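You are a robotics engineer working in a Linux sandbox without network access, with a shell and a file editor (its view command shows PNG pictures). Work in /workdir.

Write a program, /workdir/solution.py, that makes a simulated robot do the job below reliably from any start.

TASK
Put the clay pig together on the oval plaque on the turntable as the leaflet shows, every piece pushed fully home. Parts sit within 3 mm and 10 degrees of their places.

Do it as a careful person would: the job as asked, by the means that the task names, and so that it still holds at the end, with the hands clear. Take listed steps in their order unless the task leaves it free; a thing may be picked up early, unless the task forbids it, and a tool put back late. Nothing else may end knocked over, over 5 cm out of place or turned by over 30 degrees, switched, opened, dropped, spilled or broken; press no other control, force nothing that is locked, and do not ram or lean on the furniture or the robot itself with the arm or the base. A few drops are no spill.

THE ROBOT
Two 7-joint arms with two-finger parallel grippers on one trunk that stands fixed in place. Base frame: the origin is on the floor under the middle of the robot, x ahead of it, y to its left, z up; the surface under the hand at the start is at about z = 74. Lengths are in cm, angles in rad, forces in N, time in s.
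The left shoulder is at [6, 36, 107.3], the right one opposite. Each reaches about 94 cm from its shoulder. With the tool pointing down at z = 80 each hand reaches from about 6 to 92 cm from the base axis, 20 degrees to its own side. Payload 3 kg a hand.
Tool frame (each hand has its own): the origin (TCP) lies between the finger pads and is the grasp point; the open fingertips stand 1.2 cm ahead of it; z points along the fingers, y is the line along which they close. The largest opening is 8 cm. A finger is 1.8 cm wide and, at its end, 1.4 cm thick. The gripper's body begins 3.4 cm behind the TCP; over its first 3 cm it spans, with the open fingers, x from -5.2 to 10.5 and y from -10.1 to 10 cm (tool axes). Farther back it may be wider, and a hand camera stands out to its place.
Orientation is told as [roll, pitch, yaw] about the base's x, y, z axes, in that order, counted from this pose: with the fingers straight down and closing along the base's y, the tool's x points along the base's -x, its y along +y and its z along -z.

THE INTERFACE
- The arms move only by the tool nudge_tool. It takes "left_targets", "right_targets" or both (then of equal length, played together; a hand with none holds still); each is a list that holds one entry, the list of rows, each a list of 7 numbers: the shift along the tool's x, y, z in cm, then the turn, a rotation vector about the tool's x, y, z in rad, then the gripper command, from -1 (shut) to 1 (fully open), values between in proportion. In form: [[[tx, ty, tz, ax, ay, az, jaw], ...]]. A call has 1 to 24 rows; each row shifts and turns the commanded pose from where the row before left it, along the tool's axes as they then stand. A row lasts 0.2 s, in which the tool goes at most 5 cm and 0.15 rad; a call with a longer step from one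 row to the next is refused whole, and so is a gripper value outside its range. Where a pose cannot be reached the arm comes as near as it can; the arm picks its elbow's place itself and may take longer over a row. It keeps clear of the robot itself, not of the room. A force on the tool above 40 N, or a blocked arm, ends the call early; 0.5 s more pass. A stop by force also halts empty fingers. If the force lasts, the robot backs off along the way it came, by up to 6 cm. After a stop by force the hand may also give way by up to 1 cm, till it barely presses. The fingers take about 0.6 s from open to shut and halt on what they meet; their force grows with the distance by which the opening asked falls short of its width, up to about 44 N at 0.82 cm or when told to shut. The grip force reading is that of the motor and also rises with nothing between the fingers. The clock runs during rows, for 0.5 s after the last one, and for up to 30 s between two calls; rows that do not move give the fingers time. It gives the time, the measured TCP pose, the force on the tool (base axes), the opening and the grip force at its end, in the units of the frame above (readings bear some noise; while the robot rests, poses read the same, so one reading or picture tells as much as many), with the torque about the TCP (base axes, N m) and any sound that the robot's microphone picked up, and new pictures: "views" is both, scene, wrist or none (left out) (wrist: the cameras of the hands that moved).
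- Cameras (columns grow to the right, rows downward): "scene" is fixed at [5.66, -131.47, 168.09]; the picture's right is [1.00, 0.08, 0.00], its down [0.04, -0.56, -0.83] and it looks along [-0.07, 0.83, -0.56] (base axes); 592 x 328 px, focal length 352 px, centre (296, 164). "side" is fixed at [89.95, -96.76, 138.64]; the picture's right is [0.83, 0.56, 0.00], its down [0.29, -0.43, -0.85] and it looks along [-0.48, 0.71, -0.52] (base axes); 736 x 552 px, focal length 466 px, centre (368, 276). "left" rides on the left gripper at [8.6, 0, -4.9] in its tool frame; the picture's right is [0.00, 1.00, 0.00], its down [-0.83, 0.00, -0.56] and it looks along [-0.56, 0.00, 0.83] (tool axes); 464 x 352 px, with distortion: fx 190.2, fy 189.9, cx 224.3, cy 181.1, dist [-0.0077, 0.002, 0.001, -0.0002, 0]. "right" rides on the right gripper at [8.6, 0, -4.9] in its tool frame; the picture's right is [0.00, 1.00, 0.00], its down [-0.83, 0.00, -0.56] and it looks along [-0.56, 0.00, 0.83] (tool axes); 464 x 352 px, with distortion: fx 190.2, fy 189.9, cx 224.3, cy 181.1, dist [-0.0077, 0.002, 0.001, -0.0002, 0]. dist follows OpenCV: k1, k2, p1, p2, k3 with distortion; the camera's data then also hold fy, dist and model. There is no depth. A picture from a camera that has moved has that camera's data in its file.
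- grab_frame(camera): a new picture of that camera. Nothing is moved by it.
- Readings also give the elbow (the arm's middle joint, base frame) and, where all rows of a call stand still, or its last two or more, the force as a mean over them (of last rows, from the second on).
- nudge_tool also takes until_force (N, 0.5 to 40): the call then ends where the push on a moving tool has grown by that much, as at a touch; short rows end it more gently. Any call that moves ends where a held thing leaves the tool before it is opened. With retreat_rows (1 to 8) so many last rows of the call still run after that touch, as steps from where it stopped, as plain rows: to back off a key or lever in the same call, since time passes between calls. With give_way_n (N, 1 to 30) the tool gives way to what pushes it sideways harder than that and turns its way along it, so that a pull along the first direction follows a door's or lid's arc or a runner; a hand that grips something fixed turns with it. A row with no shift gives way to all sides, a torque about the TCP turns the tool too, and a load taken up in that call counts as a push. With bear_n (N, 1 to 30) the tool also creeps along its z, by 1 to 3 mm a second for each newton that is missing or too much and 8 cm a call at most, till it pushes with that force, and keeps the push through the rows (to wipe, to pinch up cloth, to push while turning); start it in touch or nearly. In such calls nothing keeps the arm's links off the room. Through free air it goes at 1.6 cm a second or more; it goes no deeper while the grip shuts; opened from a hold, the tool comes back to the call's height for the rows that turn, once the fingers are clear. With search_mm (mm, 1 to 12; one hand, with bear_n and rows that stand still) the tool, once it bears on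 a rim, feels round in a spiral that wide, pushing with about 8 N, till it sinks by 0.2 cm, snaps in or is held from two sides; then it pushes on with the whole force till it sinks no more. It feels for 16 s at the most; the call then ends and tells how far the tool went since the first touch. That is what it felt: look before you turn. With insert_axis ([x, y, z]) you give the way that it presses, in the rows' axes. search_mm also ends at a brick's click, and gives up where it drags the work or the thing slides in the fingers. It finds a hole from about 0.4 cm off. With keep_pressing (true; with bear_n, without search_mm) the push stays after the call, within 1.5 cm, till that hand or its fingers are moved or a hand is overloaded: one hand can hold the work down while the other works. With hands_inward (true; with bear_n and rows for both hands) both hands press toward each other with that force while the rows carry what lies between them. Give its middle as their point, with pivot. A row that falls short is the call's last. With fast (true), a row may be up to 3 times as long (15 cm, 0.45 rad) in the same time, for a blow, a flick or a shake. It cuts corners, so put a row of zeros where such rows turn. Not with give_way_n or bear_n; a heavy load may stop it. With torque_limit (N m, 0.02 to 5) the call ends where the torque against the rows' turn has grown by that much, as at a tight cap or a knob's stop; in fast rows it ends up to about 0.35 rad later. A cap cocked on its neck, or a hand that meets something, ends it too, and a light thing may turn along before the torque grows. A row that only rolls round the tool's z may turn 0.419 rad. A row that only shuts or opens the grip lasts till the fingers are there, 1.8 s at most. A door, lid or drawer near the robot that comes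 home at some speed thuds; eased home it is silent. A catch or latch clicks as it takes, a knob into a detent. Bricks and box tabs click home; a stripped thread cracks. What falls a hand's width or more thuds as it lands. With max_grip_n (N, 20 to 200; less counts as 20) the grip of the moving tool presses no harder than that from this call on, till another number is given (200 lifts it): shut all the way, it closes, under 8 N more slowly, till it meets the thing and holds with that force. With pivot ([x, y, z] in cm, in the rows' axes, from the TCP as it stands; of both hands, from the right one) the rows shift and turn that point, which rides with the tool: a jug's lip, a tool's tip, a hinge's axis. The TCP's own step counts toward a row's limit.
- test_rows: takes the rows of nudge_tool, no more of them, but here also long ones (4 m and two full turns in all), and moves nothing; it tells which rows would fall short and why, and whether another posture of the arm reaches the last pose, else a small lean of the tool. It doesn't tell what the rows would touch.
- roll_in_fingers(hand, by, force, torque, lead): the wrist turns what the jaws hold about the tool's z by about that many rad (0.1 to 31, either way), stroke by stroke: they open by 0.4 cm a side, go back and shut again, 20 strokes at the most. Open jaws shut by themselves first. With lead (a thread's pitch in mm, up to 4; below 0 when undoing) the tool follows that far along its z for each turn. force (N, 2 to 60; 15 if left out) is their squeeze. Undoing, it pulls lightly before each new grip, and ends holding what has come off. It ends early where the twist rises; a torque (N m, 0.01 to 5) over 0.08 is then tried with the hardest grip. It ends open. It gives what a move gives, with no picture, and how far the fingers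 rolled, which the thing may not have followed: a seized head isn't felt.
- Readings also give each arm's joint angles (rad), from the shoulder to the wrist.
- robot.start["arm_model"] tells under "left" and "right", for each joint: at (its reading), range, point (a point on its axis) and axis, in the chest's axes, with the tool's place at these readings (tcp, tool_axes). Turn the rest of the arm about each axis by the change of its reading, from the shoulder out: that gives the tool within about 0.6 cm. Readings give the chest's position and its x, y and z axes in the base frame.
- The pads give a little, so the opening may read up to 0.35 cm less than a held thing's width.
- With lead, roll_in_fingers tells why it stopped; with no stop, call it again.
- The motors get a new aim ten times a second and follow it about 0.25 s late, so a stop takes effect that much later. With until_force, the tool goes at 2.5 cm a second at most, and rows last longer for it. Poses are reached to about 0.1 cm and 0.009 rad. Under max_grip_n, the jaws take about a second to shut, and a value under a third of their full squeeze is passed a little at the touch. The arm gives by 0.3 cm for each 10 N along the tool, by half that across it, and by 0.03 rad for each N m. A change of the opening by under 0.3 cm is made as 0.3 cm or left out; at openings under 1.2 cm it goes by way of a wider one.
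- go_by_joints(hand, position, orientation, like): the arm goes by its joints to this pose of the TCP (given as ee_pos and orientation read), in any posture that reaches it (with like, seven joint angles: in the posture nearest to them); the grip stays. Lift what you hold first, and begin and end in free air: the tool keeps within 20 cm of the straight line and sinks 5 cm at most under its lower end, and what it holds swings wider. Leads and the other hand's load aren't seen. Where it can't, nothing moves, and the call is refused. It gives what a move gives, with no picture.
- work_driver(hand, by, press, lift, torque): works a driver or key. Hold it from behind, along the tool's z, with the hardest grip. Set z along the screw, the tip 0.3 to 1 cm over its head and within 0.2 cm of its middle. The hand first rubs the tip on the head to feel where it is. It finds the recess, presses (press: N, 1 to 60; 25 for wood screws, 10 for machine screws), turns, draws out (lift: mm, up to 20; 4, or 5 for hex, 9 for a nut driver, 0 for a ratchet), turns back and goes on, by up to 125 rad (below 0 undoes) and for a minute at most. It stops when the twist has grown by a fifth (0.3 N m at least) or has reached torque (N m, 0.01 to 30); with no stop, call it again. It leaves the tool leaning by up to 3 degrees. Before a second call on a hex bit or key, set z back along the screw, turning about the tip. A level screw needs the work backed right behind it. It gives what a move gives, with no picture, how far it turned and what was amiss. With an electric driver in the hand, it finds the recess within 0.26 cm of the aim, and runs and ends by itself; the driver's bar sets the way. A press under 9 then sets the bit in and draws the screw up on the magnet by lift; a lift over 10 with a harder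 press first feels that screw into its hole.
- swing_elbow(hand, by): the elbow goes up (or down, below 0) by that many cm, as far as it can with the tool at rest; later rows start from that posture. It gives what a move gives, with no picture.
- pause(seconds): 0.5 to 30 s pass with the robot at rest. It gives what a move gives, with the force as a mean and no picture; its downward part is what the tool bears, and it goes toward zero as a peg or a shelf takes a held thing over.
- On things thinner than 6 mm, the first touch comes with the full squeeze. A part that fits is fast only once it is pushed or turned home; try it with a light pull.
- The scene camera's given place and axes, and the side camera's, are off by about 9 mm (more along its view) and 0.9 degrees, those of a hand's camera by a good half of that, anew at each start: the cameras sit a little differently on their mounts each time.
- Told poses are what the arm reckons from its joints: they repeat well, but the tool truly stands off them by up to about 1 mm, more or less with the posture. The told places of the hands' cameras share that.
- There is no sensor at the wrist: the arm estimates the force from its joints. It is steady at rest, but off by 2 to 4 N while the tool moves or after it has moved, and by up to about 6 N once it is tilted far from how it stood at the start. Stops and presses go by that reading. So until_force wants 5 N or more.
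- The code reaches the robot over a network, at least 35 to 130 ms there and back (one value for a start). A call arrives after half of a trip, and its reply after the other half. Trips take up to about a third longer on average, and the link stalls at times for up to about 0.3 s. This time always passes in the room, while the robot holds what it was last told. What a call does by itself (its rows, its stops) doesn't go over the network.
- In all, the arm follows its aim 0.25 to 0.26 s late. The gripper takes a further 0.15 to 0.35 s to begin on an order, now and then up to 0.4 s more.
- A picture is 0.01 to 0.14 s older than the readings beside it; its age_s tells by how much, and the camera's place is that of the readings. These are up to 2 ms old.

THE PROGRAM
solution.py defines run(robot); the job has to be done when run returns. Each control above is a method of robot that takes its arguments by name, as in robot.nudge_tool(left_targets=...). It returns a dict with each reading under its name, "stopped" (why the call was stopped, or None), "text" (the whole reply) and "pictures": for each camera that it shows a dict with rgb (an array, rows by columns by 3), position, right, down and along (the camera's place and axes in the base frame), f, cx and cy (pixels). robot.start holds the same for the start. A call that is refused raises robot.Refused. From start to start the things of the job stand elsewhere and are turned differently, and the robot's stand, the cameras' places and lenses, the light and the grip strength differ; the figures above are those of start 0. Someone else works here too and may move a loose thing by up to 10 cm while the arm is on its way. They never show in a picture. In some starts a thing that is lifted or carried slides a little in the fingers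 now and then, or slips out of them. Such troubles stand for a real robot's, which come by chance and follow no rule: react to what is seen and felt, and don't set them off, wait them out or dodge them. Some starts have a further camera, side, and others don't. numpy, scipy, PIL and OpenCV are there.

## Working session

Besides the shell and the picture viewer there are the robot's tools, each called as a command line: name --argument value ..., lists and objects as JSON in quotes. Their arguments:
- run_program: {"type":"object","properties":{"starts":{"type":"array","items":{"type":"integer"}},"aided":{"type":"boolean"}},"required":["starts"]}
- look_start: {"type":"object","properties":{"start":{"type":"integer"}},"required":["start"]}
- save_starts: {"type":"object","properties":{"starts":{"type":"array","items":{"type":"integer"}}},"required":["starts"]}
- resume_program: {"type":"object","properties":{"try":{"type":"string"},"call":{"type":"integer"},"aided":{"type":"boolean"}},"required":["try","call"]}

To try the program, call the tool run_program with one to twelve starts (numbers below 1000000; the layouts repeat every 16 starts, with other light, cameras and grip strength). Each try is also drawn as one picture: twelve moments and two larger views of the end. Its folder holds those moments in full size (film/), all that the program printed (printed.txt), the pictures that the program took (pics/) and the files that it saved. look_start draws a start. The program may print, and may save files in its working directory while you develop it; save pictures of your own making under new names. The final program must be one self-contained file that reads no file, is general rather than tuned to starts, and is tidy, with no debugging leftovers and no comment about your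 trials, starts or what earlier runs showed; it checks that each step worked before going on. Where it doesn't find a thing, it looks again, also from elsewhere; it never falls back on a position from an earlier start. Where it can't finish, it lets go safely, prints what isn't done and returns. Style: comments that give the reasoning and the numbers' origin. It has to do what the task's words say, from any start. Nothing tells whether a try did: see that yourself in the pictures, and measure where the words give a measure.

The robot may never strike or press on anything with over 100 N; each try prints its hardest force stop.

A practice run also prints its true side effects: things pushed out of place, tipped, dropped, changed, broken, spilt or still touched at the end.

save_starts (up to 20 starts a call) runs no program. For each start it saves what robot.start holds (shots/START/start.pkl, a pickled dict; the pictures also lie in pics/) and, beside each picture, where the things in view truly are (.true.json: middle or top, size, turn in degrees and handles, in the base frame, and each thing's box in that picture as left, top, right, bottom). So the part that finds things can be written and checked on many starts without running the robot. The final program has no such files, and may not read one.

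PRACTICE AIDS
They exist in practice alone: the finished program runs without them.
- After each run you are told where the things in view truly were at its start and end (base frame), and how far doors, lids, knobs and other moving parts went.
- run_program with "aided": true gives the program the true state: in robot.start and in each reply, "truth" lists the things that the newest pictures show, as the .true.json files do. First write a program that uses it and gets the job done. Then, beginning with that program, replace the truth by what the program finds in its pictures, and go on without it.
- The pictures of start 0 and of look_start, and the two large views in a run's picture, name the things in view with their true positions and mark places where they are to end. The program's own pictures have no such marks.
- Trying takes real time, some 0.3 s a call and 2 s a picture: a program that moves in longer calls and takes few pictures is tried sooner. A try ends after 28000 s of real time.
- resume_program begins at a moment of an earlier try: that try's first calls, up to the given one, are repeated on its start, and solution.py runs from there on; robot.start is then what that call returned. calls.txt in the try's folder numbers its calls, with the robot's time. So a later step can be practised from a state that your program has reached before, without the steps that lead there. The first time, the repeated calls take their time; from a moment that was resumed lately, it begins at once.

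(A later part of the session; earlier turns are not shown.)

```bash
cd /workdir && cat src/d_parts.py src/m_job.py dev/env.py
```

```text
# ----------------------------------------------------------------------------------------------
# The kit. Sizes are the parts' outlines as the hand cameras show them; profiles are (height,
# radius). A part's origin is the middle of the face that it sits on, its z points away from that
# face, and the pig looks along -y.
# ----------------------------------------------------------------------------------------------
DOWEL = 1.22                # how far dowels and pegs stand out
DOWEL_RADIUS = 0.275
HOLE_RADIUS = 0.29
PLAQUE_TOP, ROD_TOP, ROD_AT = 1.32, 10.0, 1.2
PLAQUE_RADII = np.array([7.98, 6.22])
BODY_TOP, COLLAR_TOP, HEAD_TOP = 5.51, 1.155, 4.68
PEGS = {"trotter": [(2.62, -3.62), (-2.62, -3.62)], "apple": [(5.74, 0)]}
ARM_FACES = [face_at((s * 1.70, -1.58, 3.63), s * 46, 25.5) for s in (1, -1)]
TAIL_FACE = face_at((0, 2.56, 2.0), 180, 26)
EAR_FACES = [face_at((s * 1.945, 0, 3.81), s * 90, 41) for s in (1, -1)]
SNOUT_FACE = face_at((0, -2.37, 2.17), 0, 20)
HAT_FACE = pose(at=(0, 0, HEAD_TOP))
SNOUT_TOP, NOSTRIL_AT = 1.46, 0.42
TROTTER_STRETCH = 1.345     # its length over its width
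UNDERSIDE = pose(about(0, np.pi))


def rounded(profile, stretch=1.0, sides=28):
    return lathe(profile, stretch, sides, rings=2 * len(profile) - 1)


def pin(foot, tip):
    """A dowel or peg on the z axis, chamfered at its tip."""
    shoulder = tip - 0.19 * np.sign(tip - foot)
    return lathe([(foot, DOWEL_RADIUS), (shoulder, DOWEL_RADIUS), (tip, DOWEL_RADIUS - 0.125)], sides=16)


def make_shapes():
    dowel = Solid(pin(0, -DOWEL), "wood")
    torso = cut(rounded([(0, 1.88), (0.6, 2.49), (1.4, 2.79), (2.3, 2.81), (3.3, 2.72), (4.4, 2.39),
                         (BODY_TOP, 1.58)], sides=48), ARM_FACES)
    head_faces = EAR_FACES + [SNOUT_FACE, HAT_FACE]
    skull = cut(rounded([(0, 1.53), (0.5, 2.18), (1.2, 2.6), (2.1, 2.75), (3.1, 2.59), (4.0, 2.12),
                         (HEAD_TOP + 0.02, 1.23)], sides=48), head_faces)
    rod = np.r_[box((-0.4, -0.4, PLAQUE_TOP), (0.4, 0.4, ROD_TOP - 0.25)),
                box((-0.17, -0.17, ROD_TOP - 0.1), (0.17, 0.17, ROD_TOP))]
    return {
        "plaque": [Solid(lathe([(0, 0.994), (PLAQUE_TOP - 0.35, 1), (PLAQUE_TOP, 0.971)], sides=48)
                         * np.r_[PLAQUE_RADII, 1], "cream"),
                   Solid(rod + (0, ROD_AT, 0), "wood")]
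        + [Solid(pin(0, 1.27) + (*at, PLAQUE_TOP), "wood") for at in PEGS["trotter"] + PEGS["apple"]],
        "body": [Solid(cut(torso, [TAIL_FACE]), "clay"),
                 Solid(torso[(place(inverse(TAIL_FACE), torso)[:, 1] < -2.7) & (torso[:, 1] > 0)], "clay"),
                 mark(pose(about(2, np.pi / 4), (0, 0, BODY_TOP)), 0.594, sides=4)]
        + [mark(face, HOLE_RADIUS) for face in ARM_FACES + [TAIL_FACE]],
        "head": [Solid(skull, "clay")] + [mark(face, HOLE_RADIUS) for face in head_faces]
        + [Solid(ball((s * 1.147, -2.05, 3.6), 0.235), "dark") for s in (1, -1)],
        "collar": [Solid(rounded([(0, 1.83), (0.58, 2.11), (COLLAR_TOP, 1.86)]), "red"),
                   mark(pose(at=(0, 0, COLLAR_TOP)), 0.63), mark(UNDERSIDE, 0.63)],
        "apple": [Solid(rounded([(0, 0.79), (0.4, 1.11), (1.0, 1.3), (1.6, 1.31), (2.16, 1.14), (2.45, 0.62),
                                 (2.5, 0.05)]), "red"),
                  Solid(ball((0, 0, 2.62), (0.13, 0.13, 0.35)), "dark"), mark(UNDERSIDE, HOLE_RADIUS)],
        "trotter": [Solid(rounded([(0, 0.98), (0.4, 1.18), (0.9, 1.225), (1.4, 1.155), (1.93, 0.87), (2.15, 0.43),
                                   (2.2, 0.03)], TROTTER_STRETCH), "clay"), mark(UNDERSIDE, HOLE_RADIUS)],
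        "arm": [Solid(rounded([(0, 0.70), (0.7, 0.83), (1.5, 0.865), (2.1, 0.83), (2.67, 0.70), (2.93, 0.34),
                               (2.98, 0.03)]), "clay"), dowel],
        "ear": [Solid(rounded([(0, 0.86), (0.4, 1.01), (0.9, 1.07), (1.5, 0.97), (2.1, 0.65), (2.7, 0.16)],
                              0.54), "clay"), dowel],
        "snout": [Solid(rounded([(0, 1.01), (0.73, 1.135), (SNOUT_TOP, 1.02)]), "clay"), dowel]
        + [mark(pose(at=(s * NOSTRIL_AT, 0, SNOUT_TOP)), 0.2, 1.45) for s in (1, -1)],
        "tail": [Solid(lathe([(0, 0.65), (2.19, 0.667)]), "clay"), dowel],
        "hat": [Solid(rounded([(0, 0.88), (0.5, 0.92), (1.1, 0.86), (1.7, 0.71), (2.4, 0.45)]), "red"), dowel,
                Solid(lathe([(2.4, 0.45), (2.8, 0.2)]), "red"), Solid(ball((0, 0, 2.99), 0.28), "white")],
    }


SHAPES = make_shapes()


@dataclass
class Kind:
    waist: float            # the height at which the part is widest, and so is gripped
    width: float            # across x there
    depth: float            # across y there
    turns: int              # in how many turns about z it looks the same; 0 for a round part
    stroke: float           # how far it slides from the first touch till it is home
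    tilts: tuple            # degrees from upright at which it rests on a top; the first is the handiest

    @property
    def long_axis(self):
        """x or y: the one that stays level when the part lies on its side."""
        return int(self.depth > self.width)


KINDS = {
    "body": Kind(2.9, 5.5, 5.5, 1, ROD_TOP - PLAQUE_TOP, (0,)),
    "apple": Kind(1.35, 2.6, 2.6, 0, 1.27, (0,)),
    "trotter": Kind(1.0, 2.35, 3.2, 1, 1.27, (0, 90, 148, 180)),
    "arm": Kind(1.5, 1.68, 1.68, 0, DOWEL, (90, 0)),
    "collar": Kind(0.6, 4.1, 4.1, 0, ROD_TOP - PLAQUE_TOP - BODY_TOP, (0,)),
    "tail": Kind(1.5, 1.35, 1.35, 0, DOWEL, (90, 0)),
    "head": Kind(2.15, 5.35, 5.35, 1, ROD_TOP - PLAQUE_TOP - BODY_TOP - COLLAR_TOP, (0,)),
    "snout": Kind(0.73, 2.25, 2.25, 2, DOWEL, (90, 0, 180)),
    "ear": Kind(0.95, 2.13, 1.2, 2, DOWEL, (90, 0)),
    "hat": Kind(0.6, 1.8, 1.8, 0, DOWEL, (106, 0)),
}

MARKED = ("trotter", "snout")       # only a small mark tells how these are turned

# The leaflet's order: each part's kind, the part that takes it, and its place on that one.
STEPS = ([("body", "plaque", pose(at=(0, ROD_AT, PLAQUE_TOP)))]
         + [(kind, "plaque", pose(at=(*at, PLAQUE_TOP))) for kind in ("apple", "trotter") for at in PEGS[kind]]
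         + [("arm", "body", face) for face in ARM_FACES]
         + [("collar", "plaque", pose(at=(0, ROD_AT, PLAQUE_TOP + BODY_TOP))), ("tail", "body", TAIL_FACE),
            ("head", "plaque", pose(at=(0, ROD_AT, PLAQUE_TOP + BODY_TOP + COLLAR_TOP))),
            ("snout", "head", SNOUT_FACE)]
         + [("ear", "head", face) for face in EAR_FACES] + [("hat", "head", HAT_FACE)])


def thing_at(kind, T):
    return Thing(kind, SHAPES[kind], T)


# ----------------------------------------------------------------------------------------------
# Knowing where things are
# ----------------------------------------------------------------------------------------------
ON_A_TOP = belief((2, 2, 0.01), (0.001, 0.001, 0.1))
LEAFLET_BELIEF = belief((2, 2, 0.2), (0.01, 0.02, 0.1))
ON_THE_PLATE = belief((0.5, 0.5, 0.002), (0.0005, 0.0005, 0.05))
LYING_MOVES = [(0, 0, 0, 0, 0, a * DEG) for a in (15, -15)]
ALL_ROUND = [(0, 0, 0, 0, 0, a * DEG) for a in range(30, 360, 30)]
LEANING = [(0, 0, 0.2, *(25 * DEG * about(2, a * DEG) @ EX)) for a in range(0, 360, 45)]    # on the board's edge, say


def good_fit(part):
    """The share of its outline that lies on edges where a part really is; on the pale plate its lit side does not show."""
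    return 0.45 if middle(part)[2] < PLATE_Z else 0.28


class Lookout:
    def __init__(self, rig):
        self.rig, self.eyes, self.room = rig, Eyes(rig), None
        self.surveyed = False

    def find_furniture(self):
        """Finds the large things in the first pictures; if these do not show them, in more from higher up."""
        rig, views = self.rig, self.eyes.first
        for _ in range(3):
            T, score = find_turntable(views)
            turntable = thing_at("turntable", T)
            (block, on_block), (leaflet, on_leaflet) = find_block(views, turntable), find_leaflet(views, turntable)
            if min(score, on_block, on_leaflet) > 0.25 * len(views):    # a picture that shows one whole gives 0.9
                block, leaflet = thing_at("block", block), thing_at("leaflet", leaflet)
                plaque = thing_at("plaque", find_plaque(views, turntable)[0])
                self.eyes.calibrate(views, [turntable, block, leaflet],
                                    [belief((2, 2, 0.03), 0.002), ON_A_TOP, LEAFLET_BELIEF], [], (6, 3, 1.5))
                self.room = rig.room = Room(turntable, block, leaflet, plaque)
                return
            for hand in HANDS:
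                rig.glide(hand, shifted(rig.aim[hand], 6 * EZ - 3 * EX))
                views.append(self.eyes.take(hand))
        raise Setback("the turntable, the block and the leaflet are not all to be seen")

    def floor_cells(self, reach=0):
        """Points just over the table where parts are laid out; with reach, also that much farther out and
        under the plate, where one may have rolled."""
        cells = grid(np.arange(TABLE_FRONT + 2, 24 + reach, 2.5), np.arange(-47.5 - reach, 48 + 1.5 * reach, 2.5), [0])
        cells[:, :2] += self.room.centre
        cells[:, 2] = self.room.floor(cells) + 0.7
        return cells[(self.room.beyond_plate(cells) > -1.5 - reach / 3) & (self.room.distance(cells) > 0)]

    def survey(self, again=False):
        """Pictures of the whole table, each hand taking its own side; again, from other places."""
        cells, views = self.floor_cells(7 * again), []
        for hand in HANDS:
            side = self.rig.arms[hand].side
            foci = grid([-11, 0, 13], side * np.array([3, 18, 34]), [BOARD_Z]) + np.r_[self.room.centre, 0]
            foci += again * self.rig.dice.normal((2, 4 * side, 0), (4, 4, 0), foci.shape)
            self.rig.park(other(hand))
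            self.eyes.study(hand, cells[side * (cells[:, 1] - self.room.centre[1]) > -1], views, [23], 12.3, foci=foci,
                            floor=PLATE_Z + 2)
        return views

    def take_stock(self):
        views = self.eyes.first + self.survey()
        self.settle_furniture(views)
        self.find_parts(views)
        self.surveyed = True

    def settle_furniture(self, views):
        room = self.room
        fixed = [belief((2, 2, 0.01), 0.001), ON_A_TOP]
        self.eyes.calibrate(views, [room.turntable, room.block], fixed, [room.leaflet], (10, 6, 3))
        room.plaque.T = find_plaque(views, room.turntable)[0]
        self.eyes.calibrate(views, [room.turntable, room.block, room.plaque], fixed + [ON_A_TOP], [room.leaflet],
                            (4, 2, 1.5))
        room.centre = room.turntable.T[:2, 3].copy()
        fit([room.leaflet], views, [room.turntable, room.plaque], [LEAFLET_BELIEF], (6, 3, 2))

    def missing(self):
        kinds = [kind for kind, _, _ in STEPS]
        for thing in self.room.built + self.room.loose + [load for load in self.rig.load.values() if load]:
            kinds.remove(thing.kind)
        return kinds

    def find_parts(self, views, centre=None, radius=60, raised=False):
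        """Adds those of the missing parts that the pictures show round the centre, on the table or, if
        raised, on the plate. A known part that they do not bear out may have been moved there by up to 10 cm,
        so it is looked for as well."""
        room = self.room
        centre = room.centre if centre is None else centre[:2]
        low = np.r_[np.maximum(centre - radius, room.centre + (TABLE_FRONT, TABLE_END)), (PLATE_Z if raised else TABLE_Z) - 0.2]
        high = np.r_[np.minimum(centre + radius, room.centre + (TABLE_BACK - 4, WALL_Y)), low[2] + 8]
        unsure = [part for part in room.loose if np.abs(middle(part)[:2] - centre).max() < radius + 10
                  and not raised and not self.borne_out(part, views)]
        room.loose = [part for part in room.loose if part not in unsure]
        found = recognise(room, views, self.missing(), low, high, room.loose)
        room.loose += found
        for part in sorted(unsure, key=lambda part: -np.linalg.norm(middle(part)[:2] - centre)):
            if part.kind in self.missing() and all(np.linalg.norm(middle(part) - middle(new)) > 1.5 for new in found):
                room.loose.append(part)

    def nearer_hand(self, point):
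        return min(HANDS, key=lambda hand: np.linalg.norm(self.rig.arms[hand].shoulder - point))

    def look(self, points, *how, **options):
        """Pictures of the points by the nearer hand or, if that one gets none, by the other."""
        views, first = [], self.nearer_hand(points.mean(0))
        for hand in (first, other(first)):
            if not views:
                self.rig.park(other(hand))
                self.eyes.study(hand, points, views, *how, **options)
        return views

    def search(self, centre, radius):
        """Looks for missing parts on the table round the centre."""
        cells = self.floor_cells(7)
        cells = cells[np.linalg.norm((cells - centre)[:, :2], axis=1) < radius]
        views = self.look(cells, [16 + radius / 2], 13, most=4, floor=PLATE_Z) if len(cells) else []
        if len(views) > 1:
            self.find_parts(views, centre, radius + 3)

    def search_plate(self):
        """Looks for missing parts on the plate and the plaque, from all round the pig."""
        room = self.room
        cells = place(room.turntable.T, lathe([(0, radius) for radius in (4.5, 7, 9.5, 12)], sides=16))
        cells[:, 2] = room.floor(cells) + 0.7
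        foci = place(room.turntable.T, lathe([(1, 5)], sides=4))
        views = self.look(cells, [20, 26], 13, normals=EZ, foci=foci, most=5, floor=PLATE_Z + 4)
        fit([room.plaque], views, room.furniture(), [ON_THE_PLATE], (8, 4, 2), riders=room.built)
        self.find_parts(views, room.turntable.T[:3, 3], PLATE_RADIUS + 1, raised=True)

    def beside(self, part):
        return [thing for thing in self.room.furniture() + self.room.things() if thing is not part]

    def match(self, part, views, moves=LYING_MOVES):
        """Fits a loose part to pictures. The ways in which it usually lies have a start on the others."""
        usual = lies_as_usual(part)
        share, count = refit(part, views, self.beside(part), resting_belief(usual), moves)
        return share - 0.06 * (not usual), count

    def borne_out(self, part, views):
        T, share = part.T, self.match(part, views, ())[0]
        part.T = T
        return share > good_fit(part)

    def confirm(self, part, views):
        """A part that is not there any more is struck off, if enough of it should be in sight to tell."""
        share, count = self.match(part, views)
        if share < good_fit(part) and count * good_fit(part) > 11:
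            self.room.loose.remove(part)
            raise Setback(f"the {part.kind} is not where it was seen", middle(part))

    def reconsider(self, part, views):
        """Tries all the ways in which the part may lie there, and keeps the one that fits best."""
        room, centre = self.room, middle(part)
        room.loose.remove(part)
        rivals = [part] + recognise(room, views, [part.kind], centre - (4, 4, 3), centre + 4, list(room.loose))
        rivals += [thing_at(part.kind, shifted(T, np.r_[centre[:2], room.floor(centre)])) for T in rests(part.kind)]
        # An ear's outline is nearly a triangle and a tail's nearly a bar, so each is tried all the way round.
        fits = [(self.match(rival, views, ALL_ROUND)[0], rival.T) for rival in rivals]
        for rival in rivals * 2 if max(share for share, _ in fits) < 0.6 else ():
            share, _ = refit(rival, views, self.beside(rival), resting_belief(False), LEANING)
            fits.append((share - 0.06, rival.T))
        part.T = max(fits, key=lambda result: result[0])[1]
        room.loose.append(part)

    def inspect(self, part):
        """A close look at a loose part from two sides, or from more if it does not look as expected."""
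        centre, views = middle(part), []
        hand, points = self.nearer_hand(centre), place(part.T, part.solids[0].points[::29])
        distances = np.array([12, 16]) + 1.5 * part.solids[0].radius
        self.rig.park(other(hand))
        self.eyes.study(hand, points, views, distances, 14.5, [part], most=2)
        if self.match(part, views)[0] < 0.66:
            self.eyes.study(hand, points, views, distances, 17, [part], most=2)
            self.reconsider(part, views)
        for _ in range(2 * (part.kind in MARKED)):
            if not read_tokens(part, views, self.beside(part)):
                points, normals = tokens(part)
                self.eyes.study(hand, points, views, distances, 8, [part], normals, centre[None], 1, pitches=LOW_PITCHES)
        self.confirm(part, views)


import glob,sys
for f in sorted(glob.glob('/workdir/src/[a-w]_*.py')): exec(compile(open(f).read(),f,'exec'))
exec(open('/workdir/dev/y_base.py').read());exec(open('/workdir/dev/fake.py').read())
def sheet(ims,cols,name='/workdir/v/a.png'):
    ims=[np.clip(i,0,255).astype(np.uint8) for i in ims];ims=[i if i.ndim==3 else np.dstack([i]*3) for i in ims]
    while len(ims)%cols: ims.append(ims[0]*0)
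    cv2.imwrite(name,np.vstack([np.hstack(ims[i:i+cols]) for i in range(0,len(ims),cols)])[:,:,::-1])
def overlay(view,things,half=None,X=None,n=260,extra=(),img=None):
    src=np.clip(view.rgb if img is None else img,0,255).astype(np.uint8)
    if X is None: A=np.eye(3)[:2];im=src.copy()
    else:
        c=view.project(np.array([X],float))[0];r=half*view.focal[0]/place(inverse(view.T),np.array(X,float))[2];k=n/2/r
        A=np.array([[k,0,n/2-k*c[0]],[0,k,n/2-k*c[1]]]);im=cv2.warpAffine(src,A,(n,n),flags=cv2.INTER_CUBIC)
    for t in things:
        p,nn,col=outline(view,t,[o for o in list(things)+list(extra) if o is not t])
        for u in (view.project(p,t.T)@A[:,:2].T+A[:,2]) if len(p) else []: cv2.circle(im,tuple((u*8).round().astype(int)),6,(0,255,0),-1,cv2.LINE_AA,3)
    return im
CAM=pose(np.array([[0,1,0],[-np.cos(.597),0,-np.sin(.597)],[-np.sin(.597),0,np.cos(.597)]]).T,[8.6,0,-4.9])
def load_views(run,s,tags=None):
    rig=Rig(Fake(s%16));S=rig.read;V=[]
    if s>=16:
        P={h:{**json.load(open(f'/workdir/runs/{run}/pics/000_{h}.json')),'rgb':cv2.imread(f'/workdir/runs/{run}/pics/000_{h}.png')[:,:,::-1]} for h in HANDS}
        rig.read={**S,'pictures':P}
    E=Eyes(rig);V=list(E.first) if s<16 else []
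    for e in pickle.load(open(f'/workdir/runs/{run}/log.pkl','rb')):
        if tags and e['tag'] not in tags: continue
        h=e['hand'];rig.read=e['read'];V.append(E.view(h,e['pic']));V[-1].tag=e['tag'];V[-1].truth=e.get('truth')
    return V
def true_calibrate(V,s):
    R=true_room(s);th=[R.turntable,R.block,R.plaque]
    fit(th,V,[R.leaflet],[belief(.02,.001)]*3,(10,6,3,2,1.5),MOUNT_BELIEF);return R
yaw=lambda T:round(np.degrees(np.arctan2(T[1,0],T[0,0])),1)
def tape_job(run,upto=10**9):
    "job with furniture settled and all views of a tape"
    rp=Replay(run);job=Job(Rig(Wrap(rp)));job.find_furniture();V=list(job.eyes.first)
    for n,(name,k,r) in enumerate(rp.calls[:upto]):
        if name=='grab_frame':
            job.rp=rp;V.append(view_at(job,n))
    job.settle_furniture(V);return job,V
exec(open('/workdir/dev/z_trace.py').read())
def states(run):
    out=[]
    with open(f'/workdir/runs/{run}/states.pkl','rb') as f:
        try:
            while True: out.append(pickle.load(f))
        except EOFError: return out
def read_at(rp,n): return [c[2] for c in rp.calls[:n+1] if 'left_orientation' in c[2]][-1]
def job_at(run,n,fake=False,tag=None):
    "the job as it was at the last snapshot at or before call n; replays from there, or moves a stand-in"
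    run=glob.glob(f'/workdir/runs/*{run}')[-1].split('/')[-1]
    m,tag,S=[s for s in states(run) if s[0]<=n and tag in(None,s[1])][-1];rp=Replay(run);w=Wrap(rp);job=Job(Rig(w));thaw(job,S);rp.n=w.n=m;job.rig.read=read_at(rp,m);job.rp=rp
    for k in range(m+1): w.truth=rp.calls[k][2].get('truth') or w.truth
    if fake:
        fk=Fake(0);fk.q={h:job.rig.joints(h) for h in HANDS};fk.g={h:job.rig.gap(h) for h in HANDS};fk.width=lambda h:fk.g[h] if job.rig.load[h] else 0;w.r=fk
    return job
def view_at(job,n):
    name,k,_=job.rp.calls[n];job.rig.read=read_at(job.rp,n);v=job.eyes.view(k['camera'],job.rp.reply(n)['pictures'][k['camera']]);v.n=n;v.truth=[true_thing(x) for x in job.rp.calls[n][2].get('truth') or [] if x['name'] in NAMES];return v
```

```bash
cd /workdir && cat src/f_room.py src/j_eyes.py src/b_kin.py && cat dev/z_trace.py dev/e11.py dev/e12.py dev/e13.py build_x lg
```

```text
# ----------------------------------------------------------------------------------------------
# What the arms have to keep clear of
# ----------------------------------------------------------------------------------------------
TABLE_Z, BOARD_Z, BLOCK_Z, PLATE_Z = 74.0, 74.9, 76.7, 80.9
BOARD_HALF = np.array([16.0, 45.0])         # the ware board, with the turntable in its middle
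PLATE_RADIUS, PLATE_THICKNESS, FOOT_RADIUS = 14.0, 1.2, 9.0
BLOCK_HALF = 8.5
BLOCK_HOLES = [(x, y) for x in (-6, 6) for y in (-6, 0, 6)] + [(0, 0)]
WALL_Y = 61.0                               # from the turntable's middle
LEAFLET_SIZE, LEAFLET_SLOPE = (42.0, 29.7), 60 * DEG    # an A3 sheet
TABLE_FRONT, TABLE_BACK, TABLE_END = -20.5, 36.0, -55.0     # the part of it that is in reach

# The origins lie in the middles of the plate's and the block's tops and of the leaflet's lower edge.
# Solids of the colour "vague" only hide things: the turntable's foot and the leaflet's stand.
SHAPES["turntable"] = [Solid(lathe([(-PLATE_THICKNESS, PLATE_RADIUS), (0, PLATE_RADIUS)], sides=72), "white"),
                       Solid(lathe([(BOARD_Z - PLATE_Z, FOOT_RADIUS), (-PLATE_THICKNESS, FOOT_RADIUS)]), "vague")]
SHAPES["block"] = ([Solid(box((-BLOCK_HALF, -BLOCK_HALF, BOARD_Z - BLOCK_Z), (BLOCK_HALF, BLOCK_HALF, 0)), "wood")]
                   + [mark(pose(at=(x, y, 0)), HOLE_RADIUS) for x, y in BLOCK_HOLES])
SHAPES["leaflet"] = [Solid(box((0, y, low), (0.1, y + LEAFLET_SIZE[0] / 3, high)), "paper")
                     for y in LEAFLET_SIZE[0] * (np.arange(3) / 3 - 0.5)
                     for low, high in ((0, 10), (10, LEAFLET_SIZE[1]))]
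SHAPES["leaflet"].append(Solid([(x, y * LEAFLET_SIZE[0], z) for y in (-0.5, 0.5)
                                for x, z in ((0.2, 0), (0.2, LEAFLET_SIZE[1]), (19, 11))], "vague"))

# Boxes (low and high corner) in the tool's frame; those of the palm have 3 mm to spare. A finger's
# y counts from its pad, and it thickens from 1.4 cm at the tip to 2.6 cm at the root.
FINGER = np.array([[(-0.9, 0, 0.2), (0.9, 1.6, 1.2)], [(-0.95, 0, -1.4), (0.95, 2.1, 0.2)],
                   [(-1.1, 0, -3.4), (1.1, 2.7, -1.4)]], np.float32)
PALM = np.array([[(-2.4, -10.6, -5.5), (2.4, 10.6, -3.15)], [(-3.0, -10.6, -8), (3.0, 10.6, -5.5)],
                 [(-3.5, -10.6, -12.6), (3.5, 10.6, -8)], [(-5.5, -2.2, -9.8), (-2, 2.2, -4.2)],
                 [(6.9, -2.2, -8.9), (11.5, 2.2, -4.7)], [(3, -1.2, -10.6), (7.5, 1.2, -6.8)]], np.float32)
# Balls (x, y, z, radius) round the right arm, in the four frames of Arm.links. The left is its mirror image.
ARM_BALLS = [np.array(balls, float) for balls in (
    [(0, 5.5, 0, 6.3), (0, -5.5, 0, 6.3), (-6, 0, 5, 6.5), (-8.25, 0, 11, 6.2), (-8.25, 0, 17, 6)],
    [(0, 5, -17, 5), (0, 8, -11, 4), (0, 9, -6, 4), (0, 8.2, 0, 5.5), (0, 2, 0, 5.6)],
    [(-8.8, 0, -3.5, 5.2), (-8.8, 0, 2, 5.2), (-4, 0, 0, 5.8)],
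    [(0, 0, -14, 4.6), (0, -6, -13, 3.0), (0, 6, -13, 3.0)])]
BALL_RADII = np.concatenate(ARM_BALLS)[:, 3] + 1.0
SHOULDER_RADIUS = 13.0                      # of the columns that carry the arms, at their widest
MAST_X, MAST_RADIUS = -17.0, 5.0            # the post between them
SHAPES["finger"] = [Solid(box(low - 0.1, high + 0.1), "vague") for low, high in FINGER]
SHAPES["gripper"] = [Solid(box(low, high), "vague") for low, high in PALM]
SHAPES["palm"] = SHAPES["gripper"][:1]      # all that its own camera can see of it


def gripper_at(tool, gap, body="gripper"):
    return [thing_at(body, tool)] + [thing_at("finger", tool @ pose(about(2, a)) @ pose(at=gap / 2 * EY))
                                     for a in (0, np.pi)]


def box_skin(boxes, spacing):
    points = []
    for low, high in boxes:
        axes = [np.linspace(a, b, int((b - a) / spacing) + 2) for a, b in zip(low, high)]
        grid = np.stack(np.meshgrid(*axes), -1).reshape(-1, 3)
        points.append(grid[np.any(np.isclose(grid, low) | np.isclose(grid, high), 1)])
    return np.concatenate(points).astype(np.float32)


FINGER_SKIN, PALM_SKIN = box_skin(FINGER, 1.0), box_skin(PALM, 2.2)


def gripper_skin(gap):
    finger = FINGER_SKIN + np.float32([0, gap / 2, 0])
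    return np.r_[finger, finger * np.float32([1, -1, 1]), PALM_SKIN]


def outside_box(x, y, z, low, high):
    """How far points lie outside a box, along the axis on which they are farthest out."""
    return np.maximum(np.maximum(np.maximum(low[0] - x, x - high[0]), np.maximum(low[1] - y, y - high[1])),
                      np.maximum(low[2] - z, z - high[2]))


def outside_gripper(points, gap, fingers=True):
    """The same for the whole gripper, of points in the tool's frame."""
    x, y, z = points[..., 0], np.abs(points[..., 1]), points[..., 2]
    boxes = list(PALM) + list(FINGER + np.float32([0, gap / 2, 0])) * fingers
    return np.minimum.reduce([outside_box(x, y, z, *corners) for corners in boxes])


def arm_balls(arm, q):
    return np.concatenate([place(frame, balls[:, :3] * (1, arm.sign[0], 1))
                           for frame, balls in zip(arm.links(q), ARM_BALLS)], -2)


def skin(thing):
    """Points on the thing, in its own frame."""
    return np.concatenate([solid.skin for solid in thing.solids if solid.colour != "dark"])


def clearance_to(thing, tools, gap, fingers=True, enough=2.0):
    """For each tool pose how far the gripper stays from the thing, up to enough."""
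    points, out = skin(thing), np.full(len(tools), enough)
    centre = (points.min(0) + points.max(0)) / 2
    local = (inverse(tools) @ thing.T).astype(np.float32)
    rough = outside_gripper(place(local, centre), gap, fingers) - np.linalg.norm(points - centre, axis=1).max()
    near = np.flatnonzero(rough < enough)
    for some in np.array_split(near, len(near) * len(points) // 100000 + 1) if len(near) else ():
        out[some] = np.minimum(outside_gripper(place(local[some], points), gap, fingers).min(1), enough)
    return out


class Room:
    """The furniture and the kit."""

    def __init__(self, turntable, block, leaflet, plaque):
        self.turntable, self.block, self.leaflet, self.plaque = turntable, block, leaflet, plaque
        self.centre = turntable.T[:2, 3].copy()     # of the board: where the turntable stood at first
        self.built, self.loose = [], []

    def slide_turntable(self, by):
        carry([self.turntable, self.plaque] + self.built, shifted(self.turntable.T, by))

    def way_back(self):
        """From where the turntable is to where it stood at first."""
        return np.r_[self.centre - self.turntable.T[:2, 3], 0]

    def beyond_plate(self, points):
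        """How far the points lie outside the plate's rim, seen from above."""
        x, y = np.float32(self.turntable.T[:2, 3])
        return np.hypot(points[..., 0] - x, points[..., 1] - y) - PLATE_RADIUS

    def furniture(self):
        return [self.turntable, self.block, self.leaflet]

    def things(self):
        return [self.plaque] + self.built + self.loose

    def floor(self, points, inset=0.0):
        """The height of the top that lies under the points, of which each counts that much smaller."""
        raised = points[..., 2] > PLATE_Z - 0.6
        on_plaque = np.linalg.norm(place(inverse(self.plaque.T), points)[..., :2] / (PLAQUE_RADII - inset), axis=-1) < 1
        on_block = np.abs(place(inverse(self.block.T), points)[..., :2]).max(-1) < BLOCK_HALF - inset
        on_board = np.all(np.abs(points[..., :2] - self.centre) < BOARD_HALF - inset, -1)
        return np.select([raised & on_plaque, raised & (self.beyond_plate(points) < -inset), on_block, on_board],
                         [PLATE_Z + PLAQUE_TOP, PLATE_Z, BLOCK_Z, BOARD_Z], TABLE_Z)

    def inside_table(self, points):
        """How far the points lie within the table's outline, seen from above."""
        x, y = np.moveaxis(points[..., :2] - self.centre, -1, 0)
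        return np.minimum.reduce([x - TABLE_FRONT, TABLE_BACK - x, y - TABLE_END, WALL_Y - y])

    def on_table(self, points):
        return self.inside_table(points) > 0

    def meets_table(self, eye, rays):
        return self.on_table(eye + rays * (TABLE_Z - eye[2]) / np.minimum(rays[:, 2:], -1e-3))

    def distance(self, points):
        """How far the points are from the furniture."""
        x, y, z = np.moveaxis(points, -1, 0)
        beyond = self.beyond_plate(points)
        half = LEAFLET_SIZE[0] / 2 + 0.5        # the leaflet and its stand, with 0.5 cm to spare
        boxes = [(np.eye(4), np.r_[self.centre - BOARD_HALF, 0], np.r_[self.centre + BOARD_HALF, BOARD_Z]),
                 (self.block.T, (-BLOCK_HALF, -BLOCK_HALF, -9), (BLOCK_HALF, BLOCK_HALF, 0)),
                 (self.leaflet.T, (-0.5, -half, -1), (25, half, LEAFLET_SIZE[1] + 0.5))]
        return np.minimum.reduce(
            [z - TABLE_Z, np.float32(self.centre[1] + WALL_Y) - y,
             np.maximum(beyond - 0.2, np.abs(z - PLATE_Z + PLATE_THICKNESS / 2) - PLATE_THICKNESS / 2),
             np.maximum(beyond + PLATE_RADIUS - FOOT_RADIUS, z - PLATE_Z)]
            + [outside_box(*np.moveaxis(place(inverse(T).astype(np.float32), points), -1, 0),
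                           np.float32(low), np.float32(high)) for T, low, high in boxes])

    def clearance(self, tools, gap, but=(), floor=-np.inf):
        """For each tool pose how far the gripper stays from everything; poses that fall under floor
        are not looked at further."""
        points, out = gripper_skin(gap), np.zeros(len(tools))
        for i in range(0, len(tools), 200):
            out[i:i + 200] = self.distance(place(tools[i:i + 200].astype(np.float32), points)).min(1)
        for thing in self.things():
            alive = out > floor
            if thing not in but and alive.any():
                out[alive] = np.minimum(out[alive], clearance_to(thing, tools[alive], gap))
        return out

    def ball_clearance(self, centres, radii):
        """The same for sets of balls, of which the last axis but one runs through a set."""
        out = self.distance(centres)
        bounds = [place(thing.T, solid.points) for thing in self.things() for solid in thing.solids
                  if solid.colour != "dark"]
        if bounds:
            low, high = np.array([(p.min(0), p.max(0)) for p in bounds]).swapaxes(0, 1)
            beyond = np.maximum(np.maximum(low - centres[..., None, :], centres[..., None, :] - high), 0)
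            out = np.minimum(out, np.linalg.norm(beyond, axis=-1).min(-1))
        return (out - radii).min(-1)


# ----------------------------------------------------------------------------------------------
# Choosing where to look from
# ----------------------------------------------------------------------------------------------
FINGER_ROW = 0.3            # the fingers reach up to this slope under the picture's middle
LOW_PITCHES = (-62, -45, -28, -10, 8)     # of the tool, for views from 4 to 74 degrees over the level
MOUNT_BELIEF = belief(0.35, 0.006)      # the cameras sit some 5 mm and half a degree off


class Eyes:
    """The two hand cameras. Their poses are reckoned from the tools' readings, so that an error in
    those is the same in what is seen and in where the hand then goes."""

    def __init__(self, rig):
        self.rig, self.mounts, self.balances, self.first = rig, {}, {}, []
        for hand in HANDS:
            picture = rig.read["pictures"].get(hand) or rig.robot.grab_frame(camera=hand)["pictures"][hand]
            axes = np.array([picture["right"], picture["down"], picture["along"]], float).T
            told = pose(Rotation.from_matrix(axes).as_matrix(), picture["position"])
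            self.mounts[hand] = inverse(rig.tool(hand)) @ told
            self.balances[hand] = white_balance(View(picture, hand, told))
            self.first.append(self.view(hand, picture))

    def view(self, hand, picture):
        rig = self.rig
        view = View(picture, hand, rig.tool(hand) @ self.mounts[hand], self.balances[hand])
        view.tool = rig.tool(hand)
        view.screens = gripper_at(view.tool, rig.gap(hand), "palm") + gripper_at(rig.tool(other(hand)), rig.gap(other(hand)))
        return view

    def take(self, hand):
        return self.view(hand, self.rig.robot.grab_frame(camera=hand)["pictures"][hand])

    def calibrate(self, views, things, beliefs, others, reaches):
        fit(things, views, others, beliefs, reaches, MOUNT_BELIEF)
        self.mounts.update({view.hand: inverse(view.tool) @ view.T for view in views})

    def sharpness(self, cameras, points, normals=None):
        """For cameras and points [camera, point]: what a picture tells of the point's place, as a
        3 x 3 matrix in (pixels / cm) squared; zero where the point is out of the picture. A point
        with a normal lies on a face, and only shows from that side."""
        lens = self.first[0]
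        seen = place(inverse(cameras), points)
        slope = seen[..., :2] / np.maximum(seen[..., 2:], 0.1)
        inside = lens.holds(slope * lens.focal + lens.centre, 14) & (slope[..., 1] < FINGER_ROW)
        rays = points - cameras[:, None, :3, 3]
        weight, rays = inside * lens.focal[0] ** 2 / np.sum(rays ** 2, -1), unit(rays)
        if normals is None:
            # Parts on the table hide each other in a flat view, so only views over 40 degrees count fully.
            weight *= np.where(points[:, 2] < PLATE_Z, np.clip((-rays[..., 2] - 0.5) / 0.2, 0, 1), 1)
        else:
            weight *= np.clip((-np.sum(rays * normals, -1) - 0.6) / 0.2, 0, 1)
        return weight[..., None, None] * (np.eye(3) - rays[..., None] * rays[..., None, :])

    def study(self, hand, points, views, distances, enough, but=(), normals=None, foci=None, most=8, floor=0,
              pitches=(-28, -10, 8, 24), busy=()):
        """Adds pictures to views, taken from about that far, till the points have been seen well
        and from different sides: till the log of the determinant of their sharpness is enough.
        The things in but do not hide them; the other arm will take the postures in busy."""
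        rig, mount, second = self.rig, self.mounts[hand], other(hand)
        screens = [thing for thing in rig.room.furniture() + rig.room.things() if thing not in but]
        foci = points.mean(0, keepdims=True) if foci is None else foci
        yaw, pitch, side, distance = grid(np.arange(0, 360, 30), pitches, [0, -27, 27][:3 if len(foci) < 3 else 1], distances).T
        rot = about(2, yaw * DEG) @ about(1, pitch * DEG) @ TOOL_DOWN
        # The focus lies 24 degrees off the fingers' direction: in the middle of the free picture.
        sight = about(1, -24 * DEG) @ about(0, side * DEG) @ EZ * distance[:, None] + mount[:3, 3]
        tools = pose(rot, foci[:, None] - (rot @ sight[..., None])[..., 0]).reshape(-1, 4, 4)
        tools = tools[place(tools, gripper_skin(WIDEST)[::7])[..., 2].min(1) > floor]
        offers, postures = self.sharpness(tools @ mount, points, normals), {}
        known = np.tile(np.eye(3), (len(points), 1, 1))
        for view in views:
            known += self.sharpness(view.T[None], points, normals)[0] * unhidden(view.T, points, screens)[:, None, None]
< truncated lines 259-302 >
...8.25, 0, 38.4])        # elbow to wrist
WRIST_TO_TCP = np.array([-8.8, 0, 20.7])
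JOINT_MARGIN = 0.12                         # kept from each joint's end, so that short moves still fit


class Arm:
    def __init__(self, hand, start):
        model = start["arm_model"][hand]
        self.hand = hand
        self.side = 1 if hand == "left" else -1
        self.shoulder = np.add(start["chest position"], model["point"][0])
        self.sign = np.where(np.arange(7) % 2, 1, np.sign(model["axis"][0][2]))
        self.low, self.high = np.array(model["range"]).T

    def links(self, q):
        """The frames of the elbow, the forearm's end, the wrist and the tool, for joint angles q."""
        a = np.asarray(q) * self.sign
        upper = about(2, a[..., 0]) @ about(1, a[..., 1]) @ about(2, a[..., 2])
        lower = upper @ about(1, a[..., 3])
        twisted = lower @ about(2, a[..., 4])
        wrist = twisted @ about(1, a[..., 5])
        elbow_at = self.shoulder + upper @ UPPER_ARM
        wrist_at = elbow_at + lower @ FOREARM
        return (pose(lower, elbow_at), pose(twisted, wrist_at), pose(wrist, wrist_at),
                pose(wrist @ about(2, a[..., 6]), wrist_at + wrist @ WRIST_TO_TCP))

    def tool(self, q):
        return self.links(q)[3]

    def postures(self, T, samples=110):
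        """All joint angles that give the tool the pose T. With the last joint fixed the rest
        follows in closed form, so that joint is stepped through its range."""
        last = np.linspace(self.low[6], self.high[6], samples) * self.sign[6]
        wrist = T[:3, :3] @ about(2, -last)
        reach = T[:3, 3] - wrist @ WRIST_TO_TCP - self.shoulder
        upper, fore = np.linalg.norm(UPPER_ARM), np.linalg.norm(FOREARM)
        cosine = (np.sum(reach ** 2, 1) - upper ** 2 - fore ** 2) / (2 * upper * fore)
        bend = (np.arccos(np.clip(cosine, -1, 1)) + np.arctan2(UPPER_ARM[0], UPPER_ARM[2])
                - np.arctan2(FOREARM[0], FOREARM[2]))
        in_forearm = about(1, -bend) @ UPPER_ARM + FOREARM
        in_wrist = np.einsum("nji,nj->ni", wrist, reach)
        sine = -in_wrist[:, 1] / np.minimum(in_forearm[:, 0], -1e-6)
        keep = np.flatnonzero((np.abs(cosine) < 0.985) & (np.abs(sine) < 1))   # never quite stretched
        twist = np.arcsin(sine[keep])
        twist, keep = np.r_[twist, wrap(np.pi - twist)], np.r_[keep, keep]
        nod = wrap(np.arctan2(in_forearm[keep, 0] * np.cos(twist), in_forearm[keep, 2])
                   - np.arctan2(in_wrist[keep, 0], in_wrist[keep, 2]))
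        r = wrist[keep] @ about(1, -nod) @ about(2, -twist) @ about(1, -bend[keep])
        lean = np.arccos(np.clip(r[:, 2, 2], -1, 1))
        first, third = np.arctan2(r[:, 1, 2], r[:, 0, 2]), np.arctan2(r[:, 2, 1], -r[:, 2, 0])
        rest = np.c_[bend[keep], twist, nod, last[keep]]
        q = np.r_[np.c_[first, lean, third, rest],
                  np.c_[wrap(first + np.pi), -lean, wrap(third + np.pi), rest]] * self.sign
        return q[np.all((q > self.low + JOINT_MARGIN) & (q < self.high - JOINT_MARGIN), 1)]

    def awkwardness(self, q):
        """Small for an elbow that stands up over the line from shoulder to wrist, for an arm that is
        not stretched and for joints far from their ends."""
        room = np.minimum(q - self.low, self.high - q)
        return (0.5 * q[..., 0] ** 2 + 0.8 * q[..., 2] ** 2 + 0.3 * q[..., 4] ** 2
                + 6 * np.sum(np.maximum(0.5 - room, 0) ** 2, -1)
                + 6 * np.maximum(1.15 - q[..., 3], 0) ** 2)

    def follow(self, q, poses):
        """Joint angles along a run of tool poses when each step moves the joints least, as the
        robot's own straight moves roughly do; None where that leaves the joints' ranges."""
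        out = []
        for T in poses:
            for _ in range(8):
                near = self.tool(q + np.r_[np.zeros((1, 7)), 1e-4 * np.eye(7)])
                miss = np.c_[(T[:3, 3] - near[:, :3, 3]) / 30,
                             turn_vector(T[:3, :3] @ np.swapaxes(near[:, :3, :3], 1, 2))]
                if np.linalg.norm(miss[0]) < 1e-3:
                    break
                slope = (miss[0] - miss[1:]).T / 1e-4
                q = q + slope.T @ np.linalg.solve(slope @ slope.T + 1e-4 * np.eye(6), miss[0])
            else:
                return None
            if np.any(q < self.low + 0.03) or np.any(q > self.high - 0.03) or q[3] < 0.7:
                return None
            out.append(q)
        return np.array(out)




def P(*a): print(*a)
def rv(T): return np.degrees(turn_vector(T[:3,:3])).round(0)
def truths(job): return [true_thing(t) for t in job.rig.robot.truth if t['name'] in NAMES]
def err(job,thing):
    c=[t for t in truths(job) if t.kind==thing.kind]
    if not c: return ''
    t=min(c,key=lambda t:np.linalg.norm(middle(t)-middle(thing)))
    return f'[err {thing.kind} {((middle(thing)-middle(t))*10).round(1)} {np.degrees(angle_between(t.T[:3,2],thing.T[:3,2])):.0f}d' +(f' x{np.degrees(angle_between(t.T[:3,0],thing.T[:3,0])):.0f}' if KINDS.get(thing.kind) is None or KINDS[thing.kind].turns else '')+']'
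def trace(cls,name,pre=None,post=None):
    f=getattr(cls,name) if cls else globals()[name]
    def g(*a,**k):
        if pre: pre(*a,**k)
        c=time.process_time();r=f(*a,**k)
        if post: post(r,time.process_time()-c,*a,**k)
        return r
    if cls: setattr(cls,name,g)
    else: globals()[name]=g
def pdesc(p):
    if not p: return None
    el=lambda T:f"el{np.degrees(np.arcsin(np.clip(-T[2,2],-1,1))):.0f}/az{np.degrees(np.arctan2(T[1,2],T[0,2])):.0f}/cam{np.degrees(np.arctan2(T[1,0],T[0,0])):.0f}"
    if isinstance(p,Reach): return f'{el(p.T)} c{p.cost:.1f}'
    return f"{p.hand} {p.part.kind} c{p.cost:.1f} w{p.width:.1f} op{p.pick.opening:.1f} pick {pdesc(p.pick)} seat {pdesc(p.seat)}"
def freeze(job):
    room,rig=job.room,job.rig;th=lambda t:t and (t.kind,t.T)
    return dict(f=[th(t) for t in room.furniture()+[room.plaque]],centre=room.centre,built=[th(t) for t in room.built],loose=[th(t) for t in room.loose],insp=[t in job.inspected for t in room.loose],
        mounts=job.eyes.mounts,bal=job.eyes.balances,aim=rig.aim,opening=rig.opening,load={h:th(t) for h,t in rig.load.items()},slid=job.slid,trail=rig.trail,pic=rig.robot.npic)
def thaw(job,S):
    th=lambda t:t and thing_at(*t);rig=job.rig
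    room=job.room=rig.room=Room(*map(th,S['f']));room.centre=S['centre'];room.built=list(map(th,S['built']));room.loose=list(map(th,S['loose']))
    job.surveyed=True;job.seated=dict(enumerate(room.built));job.slid=S.get('slid');rig.trail=S.get('trail',rig.trail);job.inspected=[t for t,i in zip(room.loose,S['insp']) if i];job.eyes.mounts=S['mounts'];job.eyes.balances=S['bal'];rig.aim=S['aim'];rig.opening=S['opening'];rig.load={h:th(t) for h,t in S['load'].items()}
def snap(job,tag):
    n=job.rig.robot.n
    if job.rig.robot.tape: pickle.dump((n,tag,freeze(job)),job.states);job.states.flush()
def load_state(run,n):
    with open(f'/workdir/runs/{run}/states.pkl','rb') as f:
        while True:
            m,tag,S=pickle.load(f)
            if m==n: return S
def install():
    def adv(j,i): snap(j,'advance');P(f'== step {i} {"end" if i is None else STEPS[i][0]} call {j.rig.robot.n} t {j.rig.read["t"]:.0f}')
    trace(Job,'advance',adv)
    for n in('prove','search_plate','inspect','search','push_turntable','lay_down','make_room','find_pig','look_over'): trace(Job,n,lambda j,*a,n=n:P('--',n,[getattr(x,'kind',x) for x in a if isinstance(x,(Thing,np.ndarray,str,int))]))
    trace(Job,'confirm',None,lambda r,c,j,p,v:P('   confirm',p.kind,middle(p),p.T[:3,2],err(j,p)))
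    trace(Job,'find_parts',None,lambda r,c,j,*a,**k:P(f'-- parts {c:.0f}s missing',j.missing(),' '.join(f'{t.kind[:3]}{middle(t)[:2].round(0)}t{np.degrees(np.arccos(t.T[2,2])):.0f}' for t in j.room.loose)))
    trace(Job,'gauge_load',lambda j,*a:snap(j,'load'),lambda r,c,j,h,*a:P(f'   load {j.rig.load[h].T[:3,3]} {j.rig.load[h].T[:3,2]}',err(j,j.held(h))))
    trace(Job,'gauge',lambda j,*a:snap(j,'gauge'),lambda r,c,j,h,i,w,*d:P(f'   OFF {(r[1][:3,3]*10).round(1)} {rv(r[1])} {c:.1f}s n{len(w)} x{cross(j,i):.0f}',err(j,j.host(i)),true_off(j,j.held(h),i)))
    trace(Job,'let_go',lambda j,*a:snap(j,'let_go'),lambda r,c,j,h,i,*a:P(f'   CHECK',true_off(j,j.room.built[-1],i)))
    trace(None,'colour_votes',None,lambda r,c,t,v,*a:sys._getframe(2).f_code.co_name!='gauge_seat' and P(f'   votes {t.kind} {r.round()} v{len(v)}'))
    trace(Rig,'way',None,lambda r,c,*a:(c>3 or r is None) and P(f'   way {c:.1f}s',r and len(r)))
    trace(None,'refit',None,lambda r,c,t,v,*a,**k:P(f'   refit {t.kind} {r[0]:.2f} {r[1]:.0f} v{len(v)} {c:.1f}s'))
    trace(None,'nostrils',None,lambda r,c,s,v,*a:r and P(f'   nostrils {v.hand[0]} {r[0]/DEG:.1f} +-{r[1]/DEG:.1f} {r[2]:.2f}'))
    trace(None,'read_tokens',None,lambda r,c,*a:P('   tokens',r))
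    for n in('plan_twist','plan_move','plan_seat','plan_shift'): trace(None,n,None,lambda r,c,*a,n=n,**k:P(f'   {n} {c:.1f}s',pdesc(r)))
    trace(None,'plan_slide',None,lambda r,c,*a:P(f'   plan_slide {c:.1f}s',r))
def cross(j,i): return np.degrees(angle_between(*[(j.rig.tool(h)@j.eyes.mounts[h])[:3,3]-j.goal(i)[:3,3] for h in HANDS]))
def true_off(j,part,i):
    "offset of the part's box middle from where it belongs, in the seat's frame; and tilt's difference"
    raw=[t for t in j.rig.robot.truth if t['name'] in NAMES];a=[t for t in raw if NAMES[t['name']]==part.kind];b=[true_thing(t) for t in raw if NAMES[t['name']]==STEPS[i][1]]
    if not a or not b: return ''
    t=min(a,key=lambda t:np.linalg.norm(np.array(t['centre'])-middle(part)));G=b[0].T@STEPS[i][2];zc=t['size'][2]/2-(1.2 if part.kind in('arm','ear','snout','tail','hat') else 0)
    return f"TRUE {((place(inverse(G),t['centre'])-zc*EZ)*10).round(1)} {t['tilt']-np.degrees(np.arccos(np.clip(G[2,2],-1,1))):.0f}d"
def start_job(robot):
    sys.stdout=Tee();install();job=Job(Rig(Wrap(robot)));job.states=open('states.pkl','wb');return job
def run(robot):
    import traceback
    job=start_job(robot)
    try: job.work()
    except Exception: P(traceback.format_exc())
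    try: job.finish()
    except Exception: P(traceback.format_exc())
    P('FINAL',' | '.join(f'{p.kind} '+true_off(job,p,i)[5:] for i,p in job.seated.items()))
    P('END',len(job.room.built),job.rig.read['t'],time.process_time())
def run(robot):
    job=start_job(robot);thaw(job,load_state('018_start1',680));rig=job.rig;h='right'
    def show(tag):
        job.eyes.take('left');job.eyes.take(h)
        P(tag,[(t['name'][-5:],t['centre'],t['tilt']) for t in rig.robot.truth if t['name'][-4:] in(' hat','head','body')])
    show('home')
    a=rig.aim[h]
    rig.glide(h,shifted(a,-0.6*EZ),pace=0.1);rig.stand(h,3);show('pushed')
    rig.glide(h,shifted(a,0.6*EZ),pace=0.1);rig.stand(h,3);show('pulled')
    rig.glide(h,a,pace=0.1);show('back')
    rig.jaws(h,3.5);rig.glide(h,shifted(a,2.9*EZ));rig.jaws(h,0);show('over')
    for dz in (2.3,2.0,1.7,1.4,1.1):
        rig.glide(h,shifted(a,dz*EZ),pace=0.1);rig.stand(h,3)
        if rig.force(h)[2]>28: break
    show('pressed')
    rig.glide(h,shifted(a,2.9*EZ));rig.jaws(h,3.5);rig.glide(h,a);rig.jaws(h,0);show('regrip')
    rig.glide(h,shifted(a,0.6*EZ),pace=0.1);rig.stand(h,3);show('pulled')
    rig.glide(h,a,pace=0.1);rig.jaws(h,3.5)
def run(robot):
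    import traceback
    job=start_job(robot);s0=Job.seat;done=set();dice=np.random.default_rng(int(robot.start['left_ee_pos'][0]*100))
    def seat(j,h,i,reach):
        rig=j.rig
        if i not in done and STEPS[i][0] not in('body','head'):
            done.add(i)
            for _ in range(30):
                at=place(j.room.turntable.T,dirn(dice.uniform(0,360),0)*dice.uniform(5,11)+dice.uniform(4,7)*EZ);T=pose(reach.T[:3,:3] if _%2 else rig.tool(h)[:3,:3],at)
                if j.room.clearance(T[None],6)[0]>1.2 and len(rig.postures(h,T)):
                    try: rig.go(h,T)
                    except NoWay: continue
                    P('Step INJECT drop at',at);rig.jaws(h,6);rig.jaws(h,0);j.still_holds(h)
        return s0(j,h,i,reach)
    Job.seat=seat
    try: job.work()
    except Exception: P(traceback.format_exc())
    try: job.finish()
    except Exception: P(traceback.format_exc())
    P('FINAL',' | '.join(f'{p.kind} '+true_off(job,p,i)[5:] for i,p in job.seated.items()))
    P('END',len(job.room.built),job.rig.read['t'],time.process_time())
#!/bin/bash
cd /workdir; cat src/[a-w]_*.py dev/y_base.py dev/z_trace.py dev/$1.py > solution.py
#!/usr/bin/env python3
# lg RUN [from_call [to_call]] [-v|-m] : compact log (-m: with gauges)
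import sys,re,glob,signal
signal.signal(signal.SIGPIPE,signal.SIG_DFL)
a=[x for x in sys.argv[1:] if x[0]!='-'];v='-v' in sys.argv;mid='-m' in sys.argv;d=glob.glob(f'/workdir/runs/*{a[0]}')[-1];lo=int(a[1]) if len(a)>1 else 0;hi=int(a[2]) if len(a)>2 else 1e9
n=0;out='';sq=lambda s:re.sub(r'\s+',' ',s).replace('[ ','[').replace(' ]',']').replace('. ',' ').replace('.]',']').strip();last=None
r=lambda x:re.sub(r'-?\d+\.?\d*',lambda k:str(round(float(k[0]))),x)
for l in open(d+'/log.txt'):
    if l[0]=='#': n=int(l[1:].split()[0])
    if not lo<=n<=hi: continue
    s=sq(re.sub(r'\|? ?hardest press of base.*','',l))
    if v: print(s[:210]);continue
    if l[0]=='#':
        m=re.search(r' g[\d.-]+/[\d.-]+ (.+)',s)
        if m and not m[1].startswith('age'): out+='F' if 'changed by as' in m[1] and not mid else f' !#{n} {m[1][:70]}!'
    elif l.startswith('=='): w=s.split();out+=f'\n{w[3]}@{w[5]}:' if mid or w[2]!=last else f' @{w[5]}';last=w[2];first=1
    elif s.startswith('refit'): out+=' '+s.split()[2][1:] if mid else ''
    elif s.startswith('OFF'):
        m=re.match(r'OFF (\[.*?\]) (\[.*?\]) \S+ (n\d) (\S+)',s);t=re.search(r'TRUE (.*)',s)
        out+=f" {m[3]}{r(m[1])}{r(m[2])}"+(f"T{r(t[1])}" if t else '') if mid else (' '+(m[4] if m[3]=='n2' else 'n1'))*first+'*';first=0
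    elif s.startswith('CHECK'): out+=' ok'+r(s[10:])
    elif s.startswith('votes'): out+=' v'+'/'.join(re.findall(r'\d+',s)[:2]) if 'end' not in out[-400:] or mid else ''
    elif s.startswith('-- parts'): out+=' parts'+re.search(r'missing (\[.*?\])',s)[1].replace('[]','')
    elif s.startswith('--'): out+=' '+s.split()[1].replace('search_plate','PLATE').replace('prove','PROV')[:5].replace('searc','sear').replace('inspe','insp').replace('make_','make').replace('lay_d','lay').replace('push_','push').replace('find_','find')
    elif s.startswith('nostrils'): w=s.split();out+=f' N{w[1]}{round(float(w[2]))}'+'?'*(float(w[4])<.3)
    elif s.startswith('way'): out+=' '+s.replace(' ','_')
    elif s.startswith('plan_'): w=s.split();out+=f" {w[0][5:7]}:{'-' if w[2]=='None' else w[2][0]+w[4][1:] if w[0]!='plan_seat' and len(w)>4 and w[0]!='plan_slide' else w[-1]}"
    elif s.startswith('FINAL'): out+='\n'+r(s)
    elif s.startswith(('Step','END','Trace','File','The ','Not','Refused')) or 'Error' in s: out+=f' <{s[:110]}>'
print(out)
```

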